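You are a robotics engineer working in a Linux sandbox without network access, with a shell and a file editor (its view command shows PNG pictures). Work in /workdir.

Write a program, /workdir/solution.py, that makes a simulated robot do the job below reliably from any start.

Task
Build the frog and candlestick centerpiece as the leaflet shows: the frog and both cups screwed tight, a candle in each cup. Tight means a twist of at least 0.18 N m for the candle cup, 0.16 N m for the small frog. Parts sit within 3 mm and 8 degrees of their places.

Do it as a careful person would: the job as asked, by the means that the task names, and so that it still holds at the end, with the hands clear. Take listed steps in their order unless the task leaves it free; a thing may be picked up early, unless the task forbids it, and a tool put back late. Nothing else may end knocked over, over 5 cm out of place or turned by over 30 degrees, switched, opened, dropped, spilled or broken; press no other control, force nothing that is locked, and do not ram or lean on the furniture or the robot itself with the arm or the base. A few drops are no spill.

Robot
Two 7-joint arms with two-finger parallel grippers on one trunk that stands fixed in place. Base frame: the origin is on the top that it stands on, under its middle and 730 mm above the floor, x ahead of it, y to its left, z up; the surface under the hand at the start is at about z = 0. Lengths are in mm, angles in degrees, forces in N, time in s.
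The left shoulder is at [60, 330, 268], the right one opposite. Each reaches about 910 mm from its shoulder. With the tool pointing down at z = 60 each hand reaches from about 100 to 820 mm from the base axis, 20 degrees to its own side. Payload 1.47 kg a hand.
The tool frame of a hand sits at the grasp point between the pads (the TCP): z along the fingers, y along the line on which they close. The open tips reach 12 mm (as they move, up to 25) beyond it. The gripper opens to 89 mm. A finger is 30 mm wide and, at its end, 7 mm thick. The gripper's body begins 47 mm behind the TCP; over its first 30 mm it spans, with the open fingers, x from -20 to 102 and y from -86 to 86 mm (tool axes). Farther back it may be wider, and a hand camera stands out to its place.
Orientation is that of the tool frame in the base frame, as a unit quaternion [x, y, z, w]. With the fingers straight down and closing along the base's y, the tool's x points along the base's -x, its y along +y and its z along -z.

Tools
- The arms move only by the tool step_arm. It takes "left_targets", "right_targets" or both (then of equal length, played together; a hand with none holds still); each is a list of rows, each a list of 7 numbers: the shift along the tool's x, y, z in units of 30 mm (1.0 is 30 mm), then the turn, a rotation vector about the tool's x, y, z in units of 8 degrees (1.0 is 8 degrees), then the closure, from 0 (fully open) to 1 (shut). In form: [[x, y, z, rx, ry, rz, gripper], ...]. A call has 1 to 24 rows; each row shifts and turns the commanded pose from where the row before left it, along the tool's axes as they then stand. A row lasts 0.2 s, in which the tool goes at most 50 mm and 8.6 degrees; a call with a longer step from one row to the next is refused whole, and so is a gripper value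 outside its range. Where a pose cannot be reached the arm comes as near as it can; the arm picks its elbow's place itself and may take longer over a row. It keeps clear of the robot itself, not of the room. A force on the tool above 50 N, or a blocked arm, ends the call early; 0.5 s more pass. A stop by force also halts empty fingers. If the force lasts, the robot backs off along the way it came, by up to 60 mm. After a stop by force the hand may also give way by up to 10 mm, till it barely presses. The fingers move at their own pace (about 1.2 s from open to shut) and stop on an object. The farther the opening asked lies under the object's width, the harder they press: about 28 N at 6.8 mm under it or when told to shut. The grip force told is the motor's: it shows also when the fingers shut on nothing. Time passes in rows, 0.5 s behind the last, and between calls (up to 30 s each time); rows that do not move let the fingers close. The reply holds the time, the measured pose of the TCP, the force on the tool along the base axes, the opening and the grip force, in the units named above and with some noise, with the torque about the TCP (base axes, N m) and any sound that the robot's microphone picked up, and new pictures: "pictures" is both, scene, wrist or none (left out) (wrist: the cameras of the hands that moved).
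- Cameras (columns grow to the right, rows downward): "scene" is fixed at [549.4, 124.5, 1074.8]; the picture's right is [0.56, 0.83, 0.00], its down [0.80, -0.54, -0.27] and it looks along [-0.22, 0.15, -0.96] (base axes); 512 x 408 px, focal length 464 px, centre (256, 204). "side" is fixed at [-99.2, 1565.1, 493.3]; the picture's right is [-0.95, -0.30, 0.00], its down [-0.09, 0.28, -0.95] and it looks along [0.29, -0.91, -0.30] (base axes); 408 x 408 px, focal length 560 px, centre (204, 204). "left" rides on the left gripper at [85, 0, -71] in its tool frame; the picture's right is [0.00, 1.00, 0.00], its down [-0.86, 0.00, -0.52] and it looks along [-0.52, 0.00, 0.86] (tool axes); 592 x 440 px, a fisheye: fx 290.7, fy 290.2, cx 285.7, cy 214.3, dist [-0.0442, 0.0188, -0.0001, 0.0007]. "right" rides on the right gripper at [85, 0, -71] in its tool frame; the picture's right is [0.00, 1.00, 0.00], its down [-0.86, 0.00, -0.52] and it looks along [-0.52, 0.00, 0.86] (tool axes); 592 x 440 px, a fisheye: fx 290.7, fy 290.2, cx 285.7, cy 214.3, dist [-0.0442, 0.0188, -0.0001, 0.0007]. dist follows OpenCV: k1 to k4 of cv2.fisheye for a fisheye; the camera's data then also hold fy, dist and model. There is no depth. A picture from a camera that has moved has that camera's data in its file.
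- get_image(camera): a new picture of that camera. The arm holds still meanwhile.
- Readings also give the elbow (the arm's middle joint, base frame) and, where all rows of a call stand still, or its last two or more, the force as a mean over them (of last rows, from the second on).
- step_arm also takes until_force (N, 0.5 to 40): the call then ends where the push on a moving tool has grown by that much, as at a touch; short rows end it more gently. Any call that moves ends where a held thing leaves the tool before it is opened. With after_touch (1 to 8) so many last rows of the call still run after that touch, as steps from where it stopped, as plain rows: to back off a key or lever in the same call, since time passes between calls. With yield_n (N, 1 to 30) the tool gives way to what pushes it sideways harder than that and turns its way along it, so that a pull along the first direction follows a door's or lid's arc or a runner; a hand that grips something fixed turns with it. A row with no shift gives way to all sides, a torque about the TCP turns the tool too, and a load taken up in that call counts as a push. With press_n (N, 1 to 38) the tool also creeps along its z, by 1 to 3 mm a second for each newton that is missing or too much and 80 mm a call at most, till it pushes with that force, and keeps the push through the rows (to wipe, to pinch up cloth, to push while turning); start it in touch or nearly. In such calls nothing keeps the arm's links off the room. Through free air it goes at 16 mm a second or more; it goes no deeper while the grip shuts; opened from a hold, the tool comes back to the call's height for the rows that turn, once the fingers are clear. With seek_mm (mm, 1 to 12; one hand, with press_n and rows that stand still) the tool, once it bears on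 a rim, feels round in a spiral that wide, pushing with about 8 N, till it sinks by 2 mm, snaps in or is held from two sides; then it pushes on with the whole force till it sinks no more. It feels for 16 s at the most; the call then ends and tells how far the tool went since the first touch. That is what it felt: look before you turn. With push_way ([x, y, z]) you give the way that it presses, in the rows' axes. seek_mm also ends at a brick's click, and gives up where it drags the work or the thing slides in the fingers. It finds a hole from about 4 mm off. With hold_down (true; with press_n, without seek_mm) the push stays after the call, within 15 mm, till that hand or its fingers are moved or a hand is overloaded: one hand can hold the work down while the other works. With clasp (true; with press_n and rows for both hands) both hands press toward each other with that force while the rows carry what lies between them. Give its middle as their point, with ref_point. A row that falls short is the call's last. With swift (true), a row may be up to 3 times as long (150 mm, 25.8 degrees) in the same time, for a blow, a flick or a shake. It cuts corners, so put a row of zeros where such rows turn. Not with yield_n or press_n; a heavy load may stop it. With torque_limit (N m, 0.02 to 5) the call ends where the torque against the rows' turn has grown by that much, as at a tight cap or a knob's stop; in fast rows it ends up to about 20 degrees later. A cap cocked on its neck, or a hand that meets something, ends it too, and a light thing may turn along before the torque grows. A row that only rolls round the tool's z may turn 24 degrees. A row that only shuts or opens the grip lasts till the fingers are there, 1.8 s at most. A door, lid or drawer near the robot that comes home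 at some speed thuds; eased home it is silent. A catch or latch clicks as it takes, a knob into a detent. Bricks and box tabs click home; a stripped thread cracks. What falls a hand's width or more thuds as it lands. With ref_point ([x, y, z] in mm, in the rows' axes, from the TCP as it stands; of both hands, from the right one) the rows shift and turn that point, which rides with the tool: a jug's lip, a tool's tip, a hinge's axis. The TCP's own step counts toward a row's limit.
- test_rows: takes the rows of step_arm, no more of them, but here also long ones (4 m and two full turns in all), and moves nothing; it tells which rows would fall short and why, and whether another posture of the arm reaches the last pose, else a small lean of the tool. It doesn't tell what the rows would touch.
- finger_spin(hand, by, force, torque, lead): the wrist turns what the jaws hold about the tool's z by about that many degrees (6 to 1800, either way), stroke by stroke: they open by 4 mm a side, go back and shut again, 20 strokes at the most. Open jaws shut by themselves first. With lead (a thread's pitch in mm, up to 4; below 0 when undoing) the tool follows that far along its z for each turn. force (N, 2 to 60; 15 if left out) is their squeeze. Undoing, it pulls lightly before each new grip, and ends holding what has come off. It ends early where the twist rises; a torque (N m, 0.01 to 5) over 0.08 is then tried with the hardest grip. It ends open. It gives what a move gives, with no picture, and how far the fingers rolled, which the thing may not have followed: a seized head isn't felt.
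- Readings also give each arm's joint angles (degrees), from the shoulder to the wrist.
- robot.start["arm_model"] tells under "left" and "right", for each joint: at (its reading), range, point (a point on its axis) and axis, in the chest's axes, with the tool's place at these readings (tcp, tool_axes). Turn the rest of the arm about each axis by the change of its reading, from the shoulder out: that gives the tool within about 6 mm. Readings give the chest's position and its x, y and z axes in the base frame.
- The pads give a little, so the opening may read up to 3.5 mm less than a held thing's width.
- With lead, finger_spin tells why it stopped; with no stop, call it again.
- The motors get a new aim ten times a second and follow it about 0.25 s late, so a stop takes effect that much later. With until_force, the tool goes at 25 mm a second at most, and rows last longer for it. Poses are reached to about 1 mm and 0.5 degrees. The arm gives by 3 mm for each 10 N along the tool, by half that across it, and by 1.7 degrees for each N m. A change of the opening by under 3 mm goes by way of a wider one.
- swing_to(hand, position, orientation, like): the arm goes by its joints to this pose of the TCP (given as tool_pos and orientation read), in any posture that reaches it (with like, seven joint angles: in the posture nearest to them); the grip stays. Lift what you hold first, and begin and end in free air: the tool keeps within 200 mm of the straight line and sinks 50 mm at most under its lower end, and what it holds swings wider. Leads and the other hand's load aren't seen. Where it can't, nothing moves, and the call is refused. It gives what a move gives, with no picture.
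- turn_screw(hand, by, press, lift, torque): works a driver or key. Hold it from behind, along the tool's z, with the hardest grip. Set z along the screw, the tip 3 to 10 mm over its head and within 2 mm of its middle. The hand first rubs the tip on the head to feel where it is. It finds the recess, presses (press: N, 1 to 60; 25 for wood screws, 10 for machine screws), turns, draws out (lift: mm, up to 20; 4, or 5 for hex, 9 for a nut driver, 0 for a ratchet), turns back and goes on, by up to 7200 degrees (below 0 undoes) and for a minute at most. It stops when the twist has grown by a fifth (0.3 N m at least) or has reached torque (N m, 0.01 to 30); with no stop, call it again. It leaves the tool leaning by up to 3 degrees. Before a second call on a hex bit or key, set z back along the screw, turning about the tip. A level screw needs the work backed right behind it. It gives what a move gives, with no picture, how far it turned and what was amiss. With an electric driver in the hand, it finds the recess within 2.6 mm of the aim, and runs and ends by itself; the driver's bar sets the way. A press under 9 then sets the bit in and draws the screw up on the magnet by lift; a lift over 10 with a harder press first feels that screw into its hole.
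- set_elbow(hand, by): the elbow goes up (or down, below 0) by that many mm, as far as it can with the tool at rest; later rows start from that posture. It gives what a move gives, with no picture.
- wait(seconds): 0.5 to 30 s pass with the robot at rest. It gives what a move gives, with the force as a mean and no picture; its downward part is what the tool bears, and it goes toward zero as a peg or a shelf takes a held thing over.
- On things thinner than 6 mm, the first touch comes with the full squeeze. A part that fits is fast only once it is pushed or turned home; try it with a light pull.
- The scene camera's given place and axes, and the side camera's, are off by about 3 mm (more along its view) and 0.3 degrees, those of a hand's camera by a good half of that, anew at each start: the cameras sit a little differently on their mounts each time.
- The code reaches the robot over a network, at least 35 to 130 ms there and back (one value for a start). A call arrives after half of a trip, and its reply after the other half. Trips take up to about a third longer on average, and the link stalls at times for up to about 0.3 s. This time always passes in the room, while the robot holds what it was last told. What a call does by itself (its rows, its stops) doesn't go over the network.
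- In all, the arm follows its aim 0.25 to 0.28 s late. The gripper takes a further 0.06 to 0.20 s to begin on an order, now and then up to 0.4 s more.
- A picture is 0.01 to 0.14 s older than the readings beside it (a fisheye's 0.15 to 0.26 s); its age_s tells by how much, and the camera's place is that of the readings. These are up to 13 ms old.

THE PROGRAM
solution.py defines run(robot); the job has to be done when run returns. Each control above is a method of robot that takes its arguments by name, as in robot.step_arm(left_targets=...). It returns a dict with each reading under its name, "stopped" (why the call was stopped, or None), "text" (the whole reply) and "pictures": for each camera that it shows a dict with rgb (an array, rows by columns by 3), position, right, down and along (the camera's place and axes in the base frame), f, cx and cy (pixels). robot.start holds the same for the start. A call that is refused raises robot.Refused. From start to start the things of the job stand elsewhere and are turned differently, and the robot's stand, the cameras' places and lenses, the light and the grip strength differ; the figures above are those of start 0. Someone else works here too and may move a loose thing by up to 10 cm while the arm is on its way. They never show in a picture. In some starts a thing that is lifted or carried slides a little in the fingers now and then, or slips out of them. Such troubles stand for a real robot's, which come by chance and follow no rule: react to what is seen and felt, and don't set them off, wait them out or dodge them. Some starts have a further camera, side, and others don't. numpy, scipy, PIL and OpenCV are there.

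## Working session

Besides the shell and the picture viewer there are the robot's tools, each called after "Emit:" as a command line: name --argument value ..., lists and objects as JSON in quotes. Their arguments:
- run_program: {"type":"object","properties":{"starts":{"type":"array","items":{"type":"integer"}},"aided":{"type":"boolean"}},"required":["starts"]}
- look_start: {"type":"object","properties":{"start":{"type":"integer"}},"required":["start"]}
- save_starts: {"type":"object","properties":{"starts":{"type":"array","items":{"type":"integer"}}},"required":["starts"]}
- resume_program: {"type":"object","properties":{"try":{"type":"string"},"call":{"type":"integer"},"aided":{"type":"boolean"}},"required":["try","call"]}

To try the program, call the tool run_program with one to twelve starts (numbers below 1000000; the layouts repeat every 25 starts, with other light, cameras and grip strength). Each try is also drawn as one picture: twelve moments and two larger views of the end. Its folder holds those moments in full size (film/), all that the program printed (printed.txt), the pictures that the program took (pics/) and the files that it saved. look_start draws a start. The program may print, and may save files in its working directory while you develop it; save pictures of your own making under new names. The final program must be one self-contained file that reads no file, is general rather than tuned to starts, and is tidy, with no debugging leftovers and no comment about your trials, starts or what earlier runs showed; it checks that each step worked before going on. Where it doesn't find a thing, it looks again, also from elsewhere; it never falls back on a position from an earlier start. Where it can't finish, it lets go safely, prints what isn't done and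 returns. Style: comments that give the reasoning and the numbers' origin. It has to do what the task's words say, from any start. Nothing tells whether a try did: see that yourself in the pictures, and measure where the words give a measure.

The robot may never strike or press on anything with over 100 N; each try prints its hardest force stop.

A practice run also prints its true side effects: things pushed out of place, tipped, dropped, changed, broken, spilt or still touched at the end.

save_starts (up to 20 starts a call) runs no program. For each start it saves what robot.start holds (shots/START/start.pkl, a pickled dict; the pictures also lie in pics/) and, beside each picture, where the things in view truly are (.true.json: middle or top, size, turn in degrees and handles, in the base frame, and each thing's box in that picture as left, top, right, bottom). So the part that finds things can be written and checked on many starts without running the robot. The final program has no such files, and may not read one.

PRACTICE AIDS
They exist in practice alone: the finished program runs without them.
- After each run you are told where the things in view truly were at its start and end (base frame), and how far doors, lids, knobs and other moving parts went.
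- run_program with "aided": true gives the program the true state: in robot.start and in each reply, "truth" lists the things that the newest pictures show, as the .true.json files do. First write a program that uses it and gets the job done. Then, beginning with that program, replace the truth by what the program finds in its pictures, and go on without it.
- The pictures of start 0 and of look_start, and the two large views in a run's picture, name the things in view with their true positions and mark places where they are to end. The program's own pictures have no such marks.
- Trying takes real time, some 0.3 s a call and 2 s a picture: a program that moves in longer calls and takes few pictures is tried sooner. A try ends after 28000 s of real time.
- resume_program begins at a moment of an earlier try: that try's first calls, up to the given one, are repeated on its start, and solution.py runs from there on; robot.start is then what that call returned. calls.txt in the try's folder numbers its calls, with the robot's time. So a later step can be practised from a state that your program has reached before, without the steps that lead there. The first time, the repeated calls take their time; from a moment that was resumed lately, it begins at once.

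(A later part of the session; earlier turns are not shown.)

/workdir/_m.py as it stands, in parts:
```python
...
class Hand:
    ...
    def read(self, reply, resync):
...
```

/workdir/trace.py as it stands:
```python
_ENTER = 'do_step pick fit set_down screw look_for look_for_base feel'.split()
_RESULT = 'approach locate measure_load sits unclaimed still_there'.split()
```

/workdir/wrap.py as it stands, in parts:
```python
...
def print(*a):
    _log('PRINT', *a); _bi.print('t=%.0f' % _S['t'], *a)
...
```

View /workdir/view/s.png

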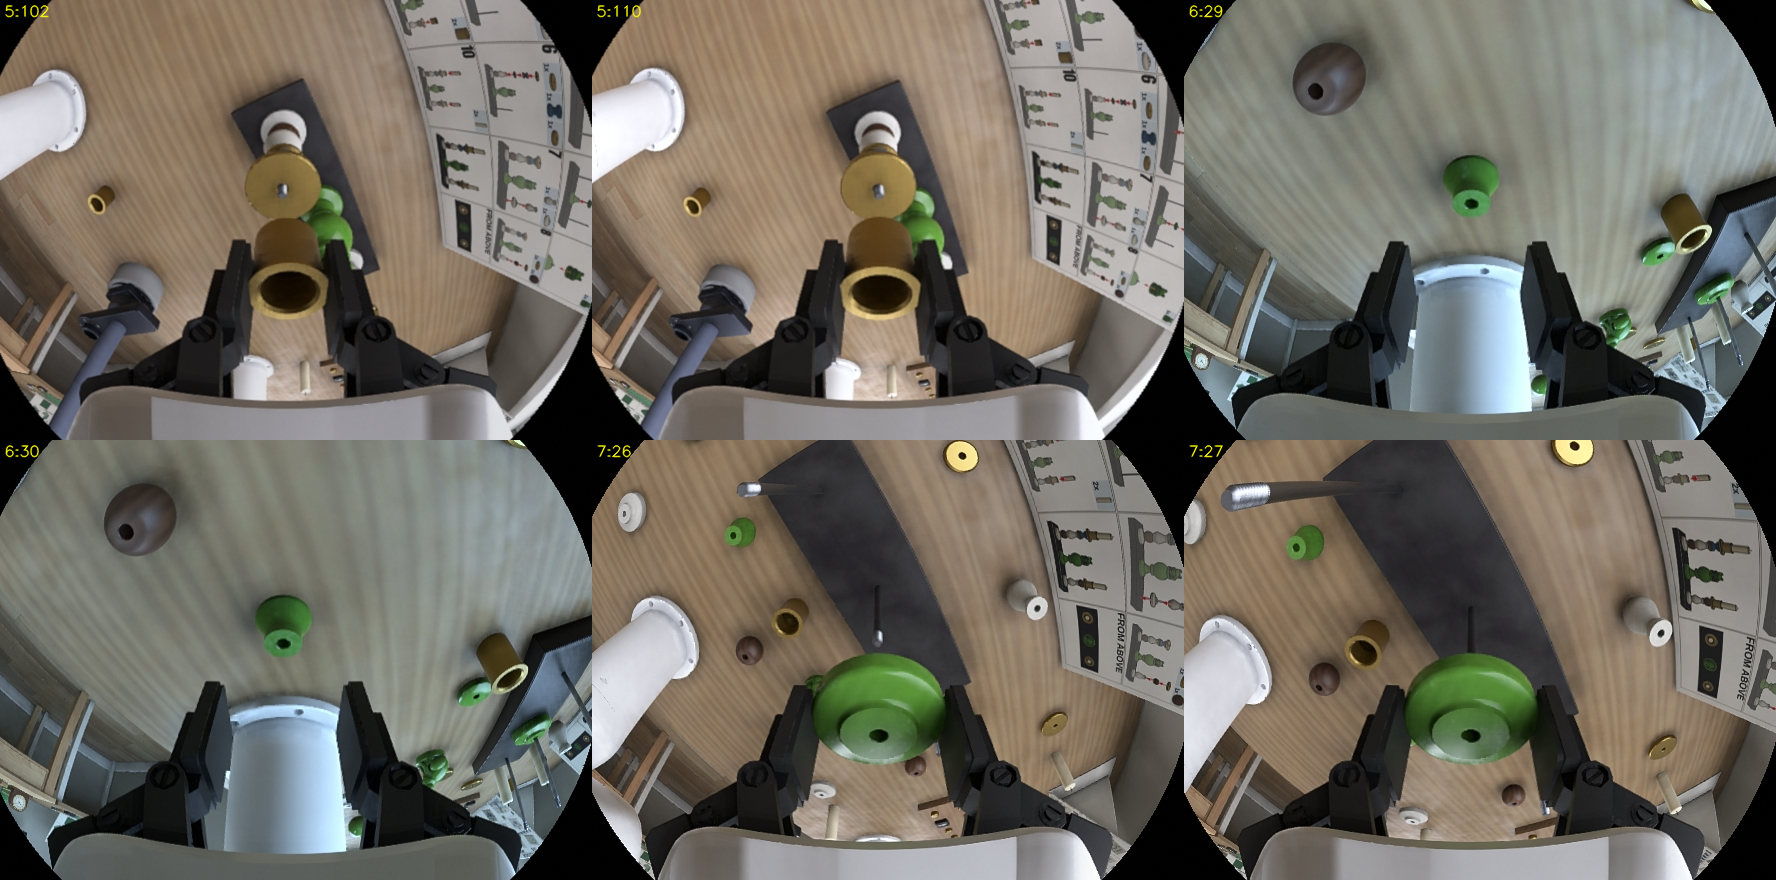

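```bash
cd /workdir && for s in 8 9 6 5; do echo == $s; grep -E "unclaimed|look_for|-> None|PRINT (round|finial|candle cup: something has|tapered stem: the tapered)" -B1 runs/021_start$s/log.txt | grep -v "step n" | cut -c1-170 | grep -v "^--"; done; echo; for s in 4 7 8 9 10 11; do echo == $s; awk '/fing by/{print $0} /torque asked/{f=1} f&&/step n=4/{printf "%s ", $0 ~ /T/ ? substr($0, match($0,/T-?[0-9]/), 6) : ""} f&&/yaw/{printf "(%s) ", $NF} /sits/{if(f)print ""; f=0}' runs/021_start$s/log.txt | sed -e 's/by=1800 force=15//' -e 's/F \[[^]]*\]//' -e 's/stopped: the twist.*asked for/TIGHT/' | cut -c1-200; done
```

```text
== 8
 218  467.4   = approach [345] -> Way(10.2 left goal [117.2 201.6  27.2] yaw -66 lean 15)
 219  467.4   = locate pic49 Part(round foot [118.4 199. ] 0.89) 10 -> None
 220  469.3   = unclaimed (pic49) round foot 0.55 -> Part(round foot [161.2 248.7] 0.85)
 220  469.3 PRINT round foot: the round foot is not where it was; trying again
 224  475.4   = approach [321] -> Way(10.0 left goal [160.7 249.1  27.9] yaw -39 lean 20)
 225  475.4   = locate pic50 Part(round foot [161.2 248.7] 0.85) 10 -> None
 226  477.4   = unclaimed (pic50) round foot 0.55 -> Part(round foot [179.7 270.1] 0.80)
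 226  477.4 PRINT round foot: the round foot is not where it was; trying again
== 9
 153  245.7   = approach [62] -> Way(7.7 right goal [  44.2 -432.7   36.9] yaw -99 lean 25)
 154  245.7   = locate pic39 Part(finial ball [  44.3 -431.8] 0.86) 10 -> None
 155  247.5   = unclaimed (pic39) finial ball 0.55 -> Part(finial ball [  -8.1 -468.2] 0.90)
 155  247.5 PRINT finial ball: the finial ball is not where it was; trying again
 159  252.4   = approach [47] -> Way(9.1 right goal [  -6.8 -465.5   35.7] yaw -116 lean 15)
 160  252.4   = locate pic40 Part(finial ball [  -8.1 -468.2] 0.90) 10 -> None
 161  253.9   = unclaimed (pic40) finial ball 0.55 -> Part(finial ball [ -37.  -488.5] 0.90)
 161  253.9 PRINT finial ball: the finial ball is not where it was; trying again
== 6
 170  251.3   = approach [267] -> Way(11.7 right goal [ 237.  -330.8   28. ] yaw 51 lean 10)
 171  251.3   = unclaimed (pic39) candle cup 0.60 Part(candle cup [ 247.6 -274.8] 0.74) -> Part(candle cup [ 188.9 -283.2] 0.79)
 172  253.2 PRINT finial collar: something has been moved; trying again
 661 1118.1 PRINT candle cup: something has been moved; trying again
== 5
  92  175.7   = approach [54] -> Way(15.0 right goal [461.1 243.6  37.9] yaw 55 lean 0)
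  93  175.7   = locate pic29 Part(tapered stem [461.1 243.6] 0.82) 10 -> None
  94  177.4   = unclaimed (pic29) tapered stem 0.55 -> Part(tapered stem [394.5 314. ] 0.87)
  94  177.4 PRINT tapered stem: the tapered stem is not where it was; trying again

== 4
 200  356.4     r fing  torque=0.24 lead=0.9 [ 332.9 -335.3  148.5]  T-0.02 op 61.9 0.0 q [ 52 175] ['fingers rolled: 990.0', 'strokes: 7']
 201  392.2     r fing  torque=0.24 lead=0.9 [ 332.5 -335.4  147.5]  T-0.02 op 61.0 0.1 q [18 34] ['fingers rolled: 234.0', 'strokes: 4', 'TIGHT']
(-45.54) T0.32  (-45.90) T0.30  (-46.67) T0.37  (-47.90) 
 545  920.2     r fing  torque=0.26 lead=0.9 [ 331.9 -229.4  201.3]  T0.00 op 46.7 0.1 q [ 44 171] ['fingers rolled: 980.0', 'strokes: 6']
 546  956.2     r fing  torque=0.26 lead=0.9 [ 331.4 -229.   199.8]  T-0.02 op 46.7 0.1 q [20 65] ['fingers rolled: 286.0', 'strokes: 4', 'TIGHT']
(-55.28) T0.18  (-55.95) T0.18  (-57.23) T0.15  (-58.00) T0.18  (-58.92) T0.17  (-60.26) T0.18  (-61.18) T0.17  (-62.00) T0.17  (-62.77) 
 616 1123.4     r fing  torque=0.26 lead=0.9 [ 333.2 -439.4  163.2]  T-0.02 op 45.5 0.2 q [ 52 175] ['fingers rolled: 990.0', 'strokes: 7']
 617 1158.9     r fing  torque=0.26 lead=0.9 [ 332.8 -440.6  162.4]  T0.00 op 45.5 0.2 q [17 41] ['fingers rolled: 234.0', 'strokes: 4', 'TIGHT']

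== 7
 234  419.6     l fing  torque=0.24 lead=0.9 [349.8 254.7 147.3]  T0.00 op 60.1 0.0 q [ -56 -176] ['fingers rolled: 990.0', 'strokes: 7']
 235  472.3     l fing  torque=0.24 lead=0.9 [349.4 254.7 145.7]  T0.03 op 60.1 0.0 q [ 4 73] ['fingers rolled: 233.0', 'strokes: 4', 'TIGHT']
(59.75) T0.23  (59.59) T0.33  (58.57) T0.23  (57.64) T0.34  (56.46) 
 576 1005.8     l fing  torque=0.26 lead=0.9 [339.7 362.  202.3]  T0.01 op 45.5 0.1 q [ -52 -176] ['fingers rolled: 1000.0', 'strokes: 7']
 577 1052.8     l fing  torque=0.26 lead=0.9 [339.6 362.4 201. ]  T-0.02 op 45.8 0.2 q [-28 -61] ['fingers rolled: 268.0', 'strokes: 5', 'TIGHT']
(-73.17) T0.21  (-73.90) T0.20  (-74.89) T0.24  (-75.94) T0.27  (-76.93) T0.18  (-77.98) T0.15  (-78.80) T0.12  (-80.10) T0.13  (-80.99) 
 620 1179.9     l fing  torque=0.26 lead=0.9 [348.2 152.7 164.4]  T0.02 op 46.1 0.0 q [ -52 -175] ['fingers rolled: 980.0', 'strokes: 6']
 621 1216.2     l fing  torque=0.26 lead=0.9 [348.5 152.5 163.6]  T0.00 op 46.1 0.0 q [-20 -57] ['fingers rolled: 259.0', 'strokes: 4', 'TIGHT']

== 8
 204  365.5     r fing  torque=0.24 lead=0.9 [ 342.9 -138.   152.1]  T-0.01 op 62.2 0.0 q [ 33 148] ['fingers rolled: 850.0', 'strokes: 5']
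 205  440.1     r fing  torque=0.24 lead=0.9 [ 342.3 -139.1  150.5]  T0.02 op 59.9 0.0 q [  5 -78] ['fingers rolled: 658.0', 'strokes: 6', 'TIGHT']
(110.94) T0.34  (110.27) 
 556  971.4     r fing  torque=0.26 lead=0.9 [342.7 -33.4 200.6]  T-0.03 op 46.9 0.1 q [ 68 176] ['fingers rolled: 980.0', 'strokes: 6']
 557 1007.8     r fing  torque=0.26 lead=0.9 [342.4 -33.6 199.8]  T-0.02 op 46.3 0.0 q [43 53] ['fingers rolled: 258.0', 'strokes: 4', 'TIGHT']
(-14.70) T0.16  (-14.82) T0.33  (-15.87) T0.23  (-17.14) T0.32  (-17.83) T0.32  (-19.00) T0.21  (-20.15) T0.43  (-20.73) 
 622 1157.8     r fing  torque=0.26 lead=0.9 [ 342.4 -243.2  163.4]  T0.03 op 45.5 0.0 q [ 43 174] ['fingers rolled: 980.0', 'strokes: 6']
 623 1194.0     r fing  torque=0.26 lead=0.9 [ 342.4 -244.   163. ]  T-0.03 op 46.0 0.0 q [14 42] ['fingers rolled: 258.0', 'strokes: 4', 'TIGHT']

== 9
 223  401.4     r fing  torque=0.24 lead=0.9 [354.2   1.8 146.8]  T-0.02 op 62.3 0.0 q [ 13 152] ['fingers rolled: 930.0', 'strokes: 6']
 224  454.9     r fing  torque=0.24 lead=0.9 [355.1   0.2 146.8]  T0.01 op 61.2 0.0 q [ 20 -62] ['fingers rolled: 310.0', 'strokes: 4', 'TIGHT']
(111.51) T0.13  (110.78) T0.21  (109.79) T0.25  (108.71) T0.24  (107.98) T0.21  (106.67) T0.25  (105.85) T0.27  (105.20) T0.32  (103.81) 
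 584 1012.2     r fing  torque=0.26 lead=0.9 [345.6 103.6 203.7]  T-0.03 op 45.8 0.0 q [ 12 153] ['fingers rolled: 930.0', 'strokes: 6']
 585 1058.2     r fing  torque=0.26 lead=0.9 [345.7 103.6 202.7]  T0.03 op 46.4 0.0 q [24 22] ['fingers rolled: 310.0', 'strokes: 5', 'TIGHT']
(38.64) T0.17  (38.07) T0.25  (37.34) T0.18  (36.22) T0.26  (35.28) T0.28  (34.19) T0.30  (33.35) T0.31  (32.41) T0.31  (31.43) 
 628 1183.7     r fing  torque=0.26 lead=0.9 [ 357.3 -107.2  161.8]  T0.02 op 45.7 0.1 q [ 62 175] ['fingers rolled: 980.0', 'strokes: 6']
 629 1219.6     r fing  torque=0.26 lead=0.9 [ 357.8 -107.6  160.8]  T0.00 op 45.9 0.1 q [33 41] ['fingers rolled: 258.0', 'strokes: 4', 'TIGHT']

== 10
 203  362.7     r fing  torque=0.24 lead=0.9 [ 339.9 -130.   146.1]  T0.01 op 64.0 0.1 q [ 70 176] ['fingers rolled: 553.0', 'strokes: 8']
 204  436.8     r fing  torque=0.24 lead=0.9 [ 339.  -131.7  143.8]  T-0.01 op 62.4 0.1 q [ 23 -12] ['fingers rolled: 651.0', 'strokes: 6', 'TIGHT']
(38.31) T0.41  (37.83) 
 547  920.5     r fing  torque=0.26 lead=0.9 [341.2 -27.3 202.7]  T-0.03 op 45.7 0.1 q [ 35 155] ['fingers rolled: 940.0', 'strokes: 6']
 548  956.7     r fing  torque=0.26 lead=0.9 [341.1 -26.9 201.4]  T0.01 op 45.7 0.0 q [26 55] ['fingers rolled: 311.0', 'strokes: 4', 'TIGHT']
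(-12.74) T0.25  (-13.21) T0.33  (-14.01) T0.18  (-15.29) T0.28  (-15.98) T0.36  (-16.91) 
 589 1082.8     r fing  torque=0.26 lead=0.9 [ 331.4 -240.2  164.5]  T-0.02 op 45.8 0.0 q [ 44 172] ['fingers rolled: 980.0', 'strokes: 6']
 590 1119.0     r fing  torque=0.26 lead=0.9 [ 331.2 -240.4  163.6]  T0.02 op 46.2 0.1 q [14 39] ['fingers rolled: 260.0', 'strokes: 4', 'TIGHT']

== 11
 210  384.2     r fing  torque=0.24 lead=0.9 [ 344.3 -309.6  146.5]  T0.01 op 60.5 0.1 q [ 54 175] ['fingers rolled: 990.0', 'strokes: 7']
 211  438.0     r fing  torque=0.24 lead=0.9 [ 343.9 -311.1  145. ]  T0.00 op 60.5 0.0 q [ -2 -58] ['fingers rolled: 258.0', 'strokes: 4', 'TIGHT']
(60.51) T0.16  (59.84) T0.11  (58.40) T0.12  (57.63) T0.21  (56.86) T0.21  (55.58) T0.11  (54.92) T0.20  (53.74) T0.19  (52.87) 
 570  998.9     r fing  torque=0.26 lead=0.9 [ 337.5 -201.2  201.9]  T0.02 op 46.1 0.1 q [ 41 175] ['fingers rolled: 980.0', 'strokes: 6']
 571 1034.9     r fing  torque=0.26 lead=0.9 [ 336.4 -200.8  201.9]  T0.04 op 46.9 0.1 q [16 55] ['fingers rolled: 260.0', 'strokes: 4', 'TIGHT']
(-39.77) T0.23  (-40.39) T0.20  (-41.33) T0.18  (-42.31) T0.24  (-43.33) T0.20  (-44.31) T0.21  (-45.28) T0.24  (-46.16) T0.22  (-47.18) 
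 612 1154.5     r fing  torque=0.26 lead=0.9 [ 341.8 -411.2  162.4]  T0.03 op 45.4 0.0 q [ 53 176] ['fingers rolled: 990.0', 'strokes: 7']
 613 1190.5     r fing  torque=0.26 lead=0.9 [ 341.8 -411.4  161.4]  T0.02 op 45.9 0.0 q [19 44] ['fingers rolled: 233.0', 'strokes: 4', 'TIGHT']
```

```bash
cd /workdir && python3 - <<'E'
import re,glob,collections,numpy as np
S=collections.defaultdict(list); N=collections.Counter(); stops=collections.Counter()
for f in glob.glob('runs/02[01]_*/log.txt'):
    name=None; t0=0
    for l in open(f):
        m=re.search(r'>> fit \w+\[([a-z ]+) ',l)
        if m: name=m[1]; N[name]+=1
        if '>> feel' in l: t0=float(l.split()[1])
        m=re.search(r'first touch: \[(.*?)\]',l)
        if m: S[name].append([*map(float,m[1].split(',')),float(l.split()[1])-t0])
        m=re.findall(r'(stopped in row \d+ \(\w+ hand\): |heard: |stopped: )([^;\'"]*)',l)
        for a,b in m: stops[a[:5]+b[:110]]+=1
for k,v in S.items():
    v=np.array(v); r=np.hypot(v[:,0],v[:,1]); print('%-14s fits %d feels %d  lateral med %.1f max %.1f  dz'%(k,N[k],len(v),np.median(r),r.max()),np.round(np.sort(v[:,2])[[0,len(v)//2,-1]]),'time med %.1f max %.1f'%(np.median(v[:,3]),v[:,3].max()))
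for k,v in stops.most_common(): print(v,k)
sc=[]
for f in glob.glob('runs/021_*/log.txt'):
    x=[float(m) for m in re.findall(r'track pic\d+ \w+ Base\(.*?\) (\d\.\d+)',open(f).read())]; print(f[5:16],np.round(np.percentile(x,[0,5,50]),2),end='; ')
E
```

```text
finial foot    fits 15 feels 5  lateral med 1.3 max 3.6  dz [-72.   0.   0.] time med 13.8 max 24.2
finial ball    fits 14 feels 4  lateral med 1.7 max 2.4  dz [-58.   0.   0.] time med 12.4 max 17.2
frog           fits 21 feels 18  lateral med 2.7 max 5.6  dz [-5. -0.  0.] time med 7.6 max 17.2
round foot     fits 24 feels 13  lateral med 1.4 max 4.6  dz [-75. -68.   0.] time med 9.2 max 21.5
finial collar  fits 14 feels 7  lateral med 1.2 max 3.5  dz [-68. -67.  -0.] time med 8.6 max 18.6
spacer ring    fits 12 feels 6  lateral med 1.2 max 6.5  dz [-59. -57.  -0.] time med 8.8 max 13.7
vase spindle   fits 24 feels 9  lateral med 1.7 max 4.9  dz [-74. -69.   0.] time med 8.9 max 17.8
candle cup     fits 31 feels 14  lateral med 1.9 max 5.1  dz [-5. -3.  0.] time med 6.5 max 17.4
candle         fits 21 feels 13  lateral med 2.6 max 6.7  dz [-21.   0.   0.] time med 13.4 max 21.1
spool spindle  fits 12 feels 4  lateral med 1.9 max 7.0  dz [-49. -48.   0.] time med 8.1 max 16.2
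ball bead      fits 24 feels 4  lateral med 1.3 max 5.2  dz [-72. -46.   0.] time med 7.8 max 18.4
drip pan       fits 24 feels 3  lateral med 3.9 max 5.8  dz [-20.  -0.   0.] time med 8.9 max 12.5
tapered stem   fits 14 feels 2  lateral med 1.0 max 1.3  dz [-74. -64. -64.] time med 9.7 max 10.6
231 stoppthe force on the tool changed by as much as was asked
62 stoppit sank and bears again, or is held from two sides
34 stoppthe twist at the wrist rose to the torque asked for
5 heardthud
1 stoppthe held thing left the tool
021_start5/ [0.55 0.56 0.65]; 021_start11 [0.54 0.56 0.63]; 021_start9/ [0.52 0.57 0.64]; 021_start10 [0.55 0.56 0.65]; 021_start12 [0.55 0.56 0.64]; 021_start6/ [0.44 0.53 0.65]; 021_start2/ [0.57 0.57 0.64]; 021_start13 [0.49 0.53 0.64]; 021_start7/ [0.44 0.49 0.63]; 021_start3/ [0.6  0.61 0.68]; 021_start4/ [0.52 0.54 0.62]; 021_start8/ [0.56 0.59 0.67]; 
```

```bash
cd /workdir && ls && wc -l src/*.py && cat build.sh && cat src/p0_head.py src/p1_view.py
```

```text
_m.py
base_exp.py
both.sh
build.sh
cal0.py
camlib.py
colstat.py
dev.py
exp_torque.py
fit1.py
kin.py
mont.py
old
pics
prof.py
proto_common.py
runs
shots
solution.py
src
start0
surv
t_cal.py
t_cal2.py
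t_close.py
t_cls.py
t_frogpics.py
t_inset.py
t_inv.py
t_mos.py
t_ov.py
t_plan.py
t_pole.py
t_refit.py
t_room.py
t_sheet.py
t_surv.py
t_tri.py
trace.py
truthlib.py
view
vlib.py
wrap.py
  112 src/p0_head.py
  222 src/p1_view.py
  264 src/p2_find.py
   97 src/p3_table.py
  117 src/p4_hand.py
  442 src/p5_job.py
 1254 total
#!/bin/bash
cd /workdir
cat src/p*.py > solution.py
if [ "$1" != final ]; then cat trace.py wrap.py >> solution.py; [ -n "$1" ] && cat $1 >> solution.py; fi
python3 -c "import solution" && wc -l solution.py
"""Builds the frog and candlestick centerpiece with two arms and their wrist cameras.

The table is surveyed once; then each part is looked at from close by, gripped, carried to
its rod, felt onto it and checked. Lengths are in mm, angles in degrees, forces in N.
"""
from collections import namedtuple

import cv2
import numpy as np
from scipy.optimize import least_squares, linear_sum_assignment
from scipy.spatial.transform import Rotation

# ------------------------------------------------------------------------------------ the kit

Kind = namedtuple("Kind", "colour profile width reach")


def ball_profile(radius, height):
    """Outline of a ball that is cut flat at both ends of its bore."""
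    return [(np.sqrt(radius ** 2 - (z - height / 2) ** 2), z) for z in np.linspace(0, height, 7)]


# profile: (radius, height) corners of the turned outline, measured on close-up pictures.
# width: where the pads meet the part. reach: how high over the part's underside the finger tips
# end. Flat parts need all the depth there is; balls and the vase are held round their widest
# girth; the stem by its straight neck, as the jaws would squeeze its cone out; cups and candles
# high enough for the tips to clear the pan and the cup below them.
KINDS = {
    "finial foot": Kind("green", [(28, 0), (28, 8), (15, 13), (15, 17)], 56, 1.5),
    "tapered stem": Kind("green", [(16, 0), (16, 3), (10.5, 17), (10.5, 22)], 21, 13),
    "finial collar": Kind("green", [(14, 0), (18, 4), (18, 6), (13, 10)], 36, 1.5),
    "finial ball": Kind("green", ball_profile(28, 50), 56, 11),
    "frog": Kind("green", [(20, 0), (20, 7), (21, 20), (17, 42), (9, 56)], 43, 1.5),
    "round foot": Kind("white", [(25, 0), (25, 7), (11.5, 14), (11.5, 18)], 50, 1.5),
    "ball bead": Kind("brown", ball_profile(17, 29), 34, 3),
    "vase spindle": Kind("white", [(10, 0), (16, 7), (17.5, 15), (16, 24), (9, 42), (12, 48), (12, 52)], 35, 4),
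    "spacer ring": Kind("brass", [(16, 0), (17, 1.5), (17, 7), (15.5, 9)], 34, 1.5),
    "spool spindle": Kind("blue", [(15, 0), (15, 5), (9, 15), (15, 25), (15, 30)], 30, 1.5),
    "drip pan": Kind("brass", [(14, 0), (25, 6), (25, 10), (24, 11)], 50, 1.5),
    "candle cup": Kind("brass", [(15.5, 0), (15.5, 31), (16.5, 32), (16.5, 34)], 31, 6),
    "candle": Kind("white", [(11, 0), (11, 80)], 22, 40),
}
HEIGHT = {name: kind.profile[-1][1] for name, kind in KINDS.items()}
RADIUS = {name: max(r for r, _ in kind.profile) for name, kind in KINDS.items()}
SCREWED = ("frog", "candle cup")
THREADED = tuple(name for name in KINDS if name not in (*SCREWED, "candle"))  # these slide down a rod
BORE = {name: 3.6 for name in THREADED} | {"candle cup": 11.5}  # radius of the hole on top

BASE_SIZE = (300, 90, 22)
ROD_RADIUS = 2.7
CUP_DEPTH = 21
RODS = {"tall": (105, 179.5), "middle": (0, 128), "short": (-105, 140)}  # along the base, tip height

# The leaflet's steps 2 to 10, in its order.
STEPS = (
    [(name, "middle") for name in ("finial foot", "tapered stem", "finial collar", "finial ball", "frog")]
    + [(name, "tall") for name in ("round foot", "ball bead", "vase spindle", "spacer ring",
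                                   "spool spindle", "drip pan")]
    + [(name, "short") for name in ("round foot", "vase spindle", "ball bead", "drip pan")]
    + [("candle cup", "tall"), ("candle cup", "short"), ("candle", "short"), ("candle", "tall")]
)

# ----------------------------------------------------------------------------------- geometry

UP = np.array([0.0, 0.0, 1.0])
DOWN = np.diag([-1.0, 1.0, -1.0])  # the tool's axes with the fingers straight down


def turn(axis, angle):
    return Rotation.from_euler(axis, angle, degrees=True).as_matrix()


def spin(vector):
    return Rotation.from_rotvec(vector, degrees=True).as_matrix()


def spin_of(matrix):
    return Rotation.from_matrix(matrix).as_rotvec(degrees=True)


def wrap(angle):
    return (angle + 180) % 360 - 180


def heading(angle):
    return np.stack([np.cos(np.radians(angle)), np.sin(np.radians(angle)), 0.0 * angle], -1)


def bearing(vector):
    return np.degrees(np.arctan2(vector[1], vector[0]))


def unit(vectors):
    return vectors / np.maximum(np.linalg.norm(vectors, axis=-1, keepdims=True), 1e-9)


def apart(p, q):
    """Distance between two points as seen from above."""
    return float(np.hypot(p[0] - q[0], p[1] - q[1]))


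def ramp(x, zero, one):
    return np.clip((x - zero) / (one - zero), 0, 1)


def circles(profile, foot, axis=UP, count=32):
    """Points on the circles of a turned outline whose underside has its middle at foot."""
    u = unit(np.cross(axis, [1, 0, 0] if abs(axis[0]) < 0.9 else [0, 1, 0]))
    angles = np.linspace(0, 2 * np.pi, count, endpoint=False)[:, None]
    ring = np.cos(angles) * u + np.sin(angles) * np.cross(axis, u)
    return np.concatenate([foot + z * axis + r * ring for r, z in profile])


# ----------------------------------------------------------------------------------- pictures

# The wrist camera's place and axes (right, down, along) in the tool frame, from the data sheet.
CAMERA_AT = np.array([85.0, 0.0, -71.0])
CAMERA_AXES = np.array([[0, 1, 0], [-0.856, 0, -0.517], [-0.517, 0, 0.856]])


def finger_tip(opening):
    """How far the tips reach beyond the TCP: they swing on 55 mm links, 12 mm out when open."""
    return np.sqrt(55 ** 2 - (opening / 2 - 9.04) ** 2) - 30.04


class View:
    """A picture, its camera, and how much each pixel looks like each material."""

    def __init__(self, picture, hand=None):
        self.hand, self.lens = hand, {k: v for k, v in picture.items() if k != "rgb"}
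        self.size = np.array(picture["rgb"].shape[1::-1])
        self.axes = np.array([picture["right"], picture["down"], picture["along"]], float)
        self.position = np.array(picture["position"], float)
        self.usable = np.ones(picture["rgb"].shape[:2], np.uint8)
        if hand:
            self.tcp, self.tool = hand.position.copy(), self.axes.T @ CAMERA_AXES
            self.mask_gripper(hand.opening)
            self.remount(hand.mount)
        self.sort_colours(picture["rgb"])

    def remount(self, mount):
        """Places the camera by the tool's reading and the mount's error (shift, turn)."""
        self.position = self.tcp + self.tool @ (CAMERA_AT + mount[:3])
        self.axes = CAMERA_AXES @ (self.tool @ spin(mount[3:])).T

    def mask_gripper(self, opening):
        """Leaves out the fingers, the palm and the black corners outside the fisheye's circle."""
        self.remount(np.zeros(6))
        self.usable[:] = 0
        cv2.circle(self.usable, (round(self.lens["cx"]), round(self.lens["cy"])), 300, 1, -1)
        self.usable[368:] = 0
        tip = finger_tip(opening)
        for side in (-1, 1):
            for section in ([(-1, 1), (10, 1), (16, -42), (-1, -42)], [(-1, -36), (18, -36), (44, -70), (-1, -70)]):
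                corners = [(x, side * (opening / 2 + y), tip + z) for y, z in section for x in (-17, 17)]
                pixels = self.project(self.tcp + np.array(corners) @ self.tool.T)
                cv2.fillConvexPoly(self.usable, cv2.convexHull(pixels.round().astype(np.int32)), 0)

    def paint(self, mask, name, foot, axis, value):
        """Marks what a part hides, with 2 mm to spare."""
        pixels = self.project(circles([(r + 2, z) for r, z in KINDS[name].profile], foot, axis))
        cv2.fillConvexPoly(mask, cv2.convexHull(pixels.round().astype(np.int32)), value)

    def project(self, points):
        lens, q = self.lens, (points - self.position) @ self.axes.T
        off = np.maximum(np.hypot(q[..., 0], q[..., 1]), 1e-9)
        if "dist" in lens:
            angle = np.arctan2(off, q[..., 2])
            radius = angle * np.polyval([*lens["dist"][::-1], 1], np.minimum(angle, 1.5) ** 2)
        else:
            radius = off / np.maximum(q[..., 2], 1e-3)
        focal = [lens["f"], lens.get("fy", lens["f"])]
        return q[..., :2] * (radius / off)[..., None] * focal + [lens["cx"], lens["cy"]]

    def rays(self, pixels):
        lens = self.lens
        q = (pixels - np.array([lens["cx"], lens["cy"]])) / [lens["f"], lens.get("fy", lens["f"])]
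        radius = np.maximum(np.linalg.norm(q, axis=-1, keepdims=True), 1e-9)
        angle = np.arctan(radius)
        if "dist" in lens:
            for _ in range(5):
                angle = radius / np.polyval([*lens["dist"][::-1], 1], angle ** 2)
        return np.concatenate([q * np.sin(angle) / radius, np.cos(angle)], -1) @ self.axes

    def on_level(self, pixels, height):
        """Where the pixels' rays meet a level plane; rays that don't fall end far away."""
        rays = self.rays(pixels)
        return self.position + rays * ((height - self.position[2]) / np.minimum(rays[..., 2:], -1e-3))

    def sample(self, image, pixels):
        flat = np.clip(pixels, -9, 9999).reshape(-1, 2).astype(np.float32)
        grid = np.resize(flat, (len(flat) // 1000 + 1, 1000, 2))  # cv2.remap wants short rows
        values = cv2.remap(image, grid, None, cv2.INTER_LINEAR)
        return values.reshape(-1, *image.shape[2:])[:len(flat)].reshape(pixels.shape[:-1] + image.shape[2:])

    def sees(self, pixels):
        return self.sample(self.usable, pixels) > 0

    def sort_colours(self, rgb):
        """Exposure and colour cast change with every picture, so colours are taken as log ratios
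        to the table's. The table is the commonest warm tone where the work top should be."""
        logs = np.log(cv2.GaussianBlur(rgb.astype(np.float32), (0, 0), 0.6) + 6)
        tones = logs @ np.array([[1 / 3, 1, 0], [1 / 3, -1, 1], [1 / 3, 0, -1]], np.float32)
        pixels = np.mgrid[2:self.size[0]:5, 2:self.size[1]:5].reshape(2, -1).T.astype(float)
        ground = self.on_level(pixels, 0)
        wanted = self.sees(pixels) & (np.abs(ground[:, :2] - [300, 0]) < [380, 1000]).all(1)
        wood = self.sample(tones, pixels[wanted] if wanted.sum() > 300 else pixels)
        wood = wood[wood[:, 0] > np.log(30)] if (wood[:, 0] > np.log(30)).sum() > 100 else wood
        warmth = wood[:, 1] + wood[:, 2]
        table = np.median(wood[np.abs(warmth - np.percentile(warmth, 75)) < 0.05], 0)
        for _ in range(3):
            table = np.median(wood[np.linalg.norm(wood[:, 1:] - table[1:], axis=1) < 0.1], 0)
        self.tones = (tones - table).astype(np.float32)

    def colour(self, name, pixels=None):
        """0 to 1 for each pixel. The limits lie midway between the materials' measured tones."""
        light, red, yellow = np.moveaxis(self.tones if pixels is None else self.sample(self.tones, pixels), -1, 0)
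        if name == "green":
            return ramp(red, -0.14, -0.26) * ramp(yellow - red, 0.1, 0.3)
        if name == "blue":
            return ramp(red, -0.17, -0.27) * ramp(yellow, -0.24, -0.36)
        if name == "brass":
            return ramp(yellow - red, 0.08, 0.2) * ramp(red, -0.24, -0.18) * ramp(yellow - 0.25 * light, -0.2, -0.1)
        if name == "brown":
            return ramp(red - yellow, 0.06, 0.14) * ramp(red, -0.08, -0.02) * ramp(light, 0.2, 0)
        if name == "white":
            return ramp(red, -0.05, -0.1) * ramp(red, -0.28, -0.22) * ramp(yellow, 0, -0.05) * ramp(light, -0.4, -0.1)
        if name == "grey":
            return ramp(yellow, -0.1, -0.18) * ramp(red, -0.02, -0.08) * ramp(red, -0.32, -0.26)
        return ramp(np.abs(red - 0.4 * yellow), 0.09, 0.05) * ramp(np.abs(yellow), 0.17, 0.11) * ramp(light, -1.4, -1.1)

    def normals(self, points, tangents):
        along = unit(self.project(points + 0.1 * unit(tangents)) - self.project(points))
        return along[:, ::-1] * [1, -1]

    def outline(self, name, foot, axis=UP, count=48):
        """Points spread evenly round a part's outline as seen from here, and its way at each.
        Stretches where the convex hull only bridges a waist are left out."""
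        points = circles(KINDS[name].profile, foot, axis)
        sight = unit(points.mean(0) - self.position)
        across = unit(np.cross(sight, self.axes[1]))
        q = (points - self.position) @ np.array([across, np.cross(sight, across), sight]).T
        flat = (1000 * q[:, :2] / q[:, 2:]).astype(np.float32)
        hull = cv2.convexHull(flat, returnPoints=False)[:, 0]
        following = np.roll(hull, -1)
        lengths = np.linalg.norm(flat[following] - flat[hull], axis=1)
        ends = np.cumsum(lengths)
        at = (np.arange(count) + 0.5) / count * ends[-1]
        i = np.searchsorted(ends, at)
        chords = points[following[i]] - points[hull[i]]
        spread = points[following[i]] - chords * ((ends[i] - at) / lengths[i])[:, None]
        bridge = (np.abs(following[i] // 32 - hull[i] // 32) > 1) & (np.linalg.norm(chords, axis=1) > 15)
        return spread[~bridge], chords[~bridge]

    def edge_strength(self, points, tangents, span):
        """For each model point, how much of an edge lies at each half pixel along its normal."""
        normals = self.normals(points, tangents)
        offsets = np.arange(-span - 1, span + 1.1, 0.5)
        pixels = self.project(points)[:, None] + offsets[:, None] * normals[:, None]
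        tones = self.sample(self.tones, pixels) * [1, 3, 2.5]  # hue varies less than light does
        step = np.linalg.norm(tones[:, 4:] - tones[:, :-4], axis=2).astype(np.float32)
        peak = cv2.dilate(step, np.ones((1, 11)))
        # Wood grain steps by under 0.08 in two pixels, a part's edge by 0.25 or more.
        return ramp(step, 0.05, 0.25) * (step / (peak + 1e-6)) ** 4, normals


def bore(name, foot, axis=UP, count=16):
    """Points round the mouth of a part's hole, and the circle's way at each."""
    middle = foot + HEIGHT[name] * axis
    points = circles([(BORE[name], 0)], middle, axis, count)
    return points, np.cross(axis, points - middle)


def find_bore(view, name, foot, axis=UP):
    """The pixel at the middle of a bore's mouth: where its rim is darkest inside against outside."""
    middle = view.project(foot + HEIGHT[name] * axis)
    rim = view.project(bore(name, foot, axis, 32)[0])
    shifts = np.mgrid[-32:33, -32:33].reshape(2, -1, 1).T[0, :, None] / 8
    outside, inside = (view.sample(view.tones, rim + way * unit(rim - middle) + shifts)[..., 0] for way in (1, -1))
    contrast = np.minimum(outside - inside, 0.8).mean(1)
    best = shifts[contrast.argmax(), 0]
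    return middle + best if contrast.max() > 0.2 and np.abs(best).max() < 4 else None


def part_edges(view, name, foot, axis=UP):
    edges = [view.outline(name, foot, axis)]
    if name in BORE and (view.position - foot - HEIGHT[name] * axis) @ axis > 20:
        edges.append(bore(name, foot, axis))
    return tuple(np.concatenate(part) for part in zip(*edges))


def match(models, motions, spans):
    """Slides model edges over pictures. models: (view, points, tangents) each. motions: for each
    freedom, a function that gives the points' shift for one unit of it. spans: how far each is
    searched. Gives the best amounts, and for each model the share of its edge that was found."""
    strengths, slopes, owners = [], [], []
    for index, (view, points, tangents) in enumerate(models):
        pixels = view.project(points)
        seen = view.sees(pixels)
        if seen.sum() < 6:
            continue
        points, pixels = points[seen], pixels[seen]
        strength, normals = view.edge_strength(points, tangents[seen], 30)
        slopes.append(np.stack([((view.project(points + move(points)) - pixels) * normals).sum(1) for move in motions]))
        strengths.append(strength)
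        owners.append(np.full(len(points), index))
    best, shares = np.zeros(len(motions)), np.zeros(len(models))
    if not strengths:
        return best, shares
    strength, slope, owner = np.concatenate(strengths), np.concatenate(slopes, 1), np.concatenate(owners)
    rows = np.arange(len(owner))

    def found(amounts):
        at = np.clip(2 * (amounts @ slope + 30), 0, strength.shape[1] - 1.001)
        low = at.astype(int)
        return strength[rows, low] * (1 + low - at) + strength[rows, low + 1] * (at - low)

    # A coarse grid in steps of about a pixel, then finer ones round the best point.
    spans = np.array(spans, float)
    steps = np.maximum(1 / np.abs(slope).max(1), spans / (20 if len(spans) < 3 else 7))
    for _ in range(3):
        ticks = [np.arange(-np.ceil(span / step), np.ceil(span / step) + 1) * step for span, step in zip(spans, steps)]
        grid = best + np.stack(np.meshgrid(*ticks), -1).reshape(-1, len(spans))
        best = grid[np.argmax(found(grid).sum(1))]
        spans, steps = steps, steps / 3
    return best, np.bincount(owner, found(best), len(models)) / np.maximum(np.bincount(owner, None, len(models)), 1)


def shift(vector):
    return lambda points: np.asarray(vector, float)


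LEVEL_SHIFTS = [shift([1, 0, 0]), shift([0, 1, 0])]
```

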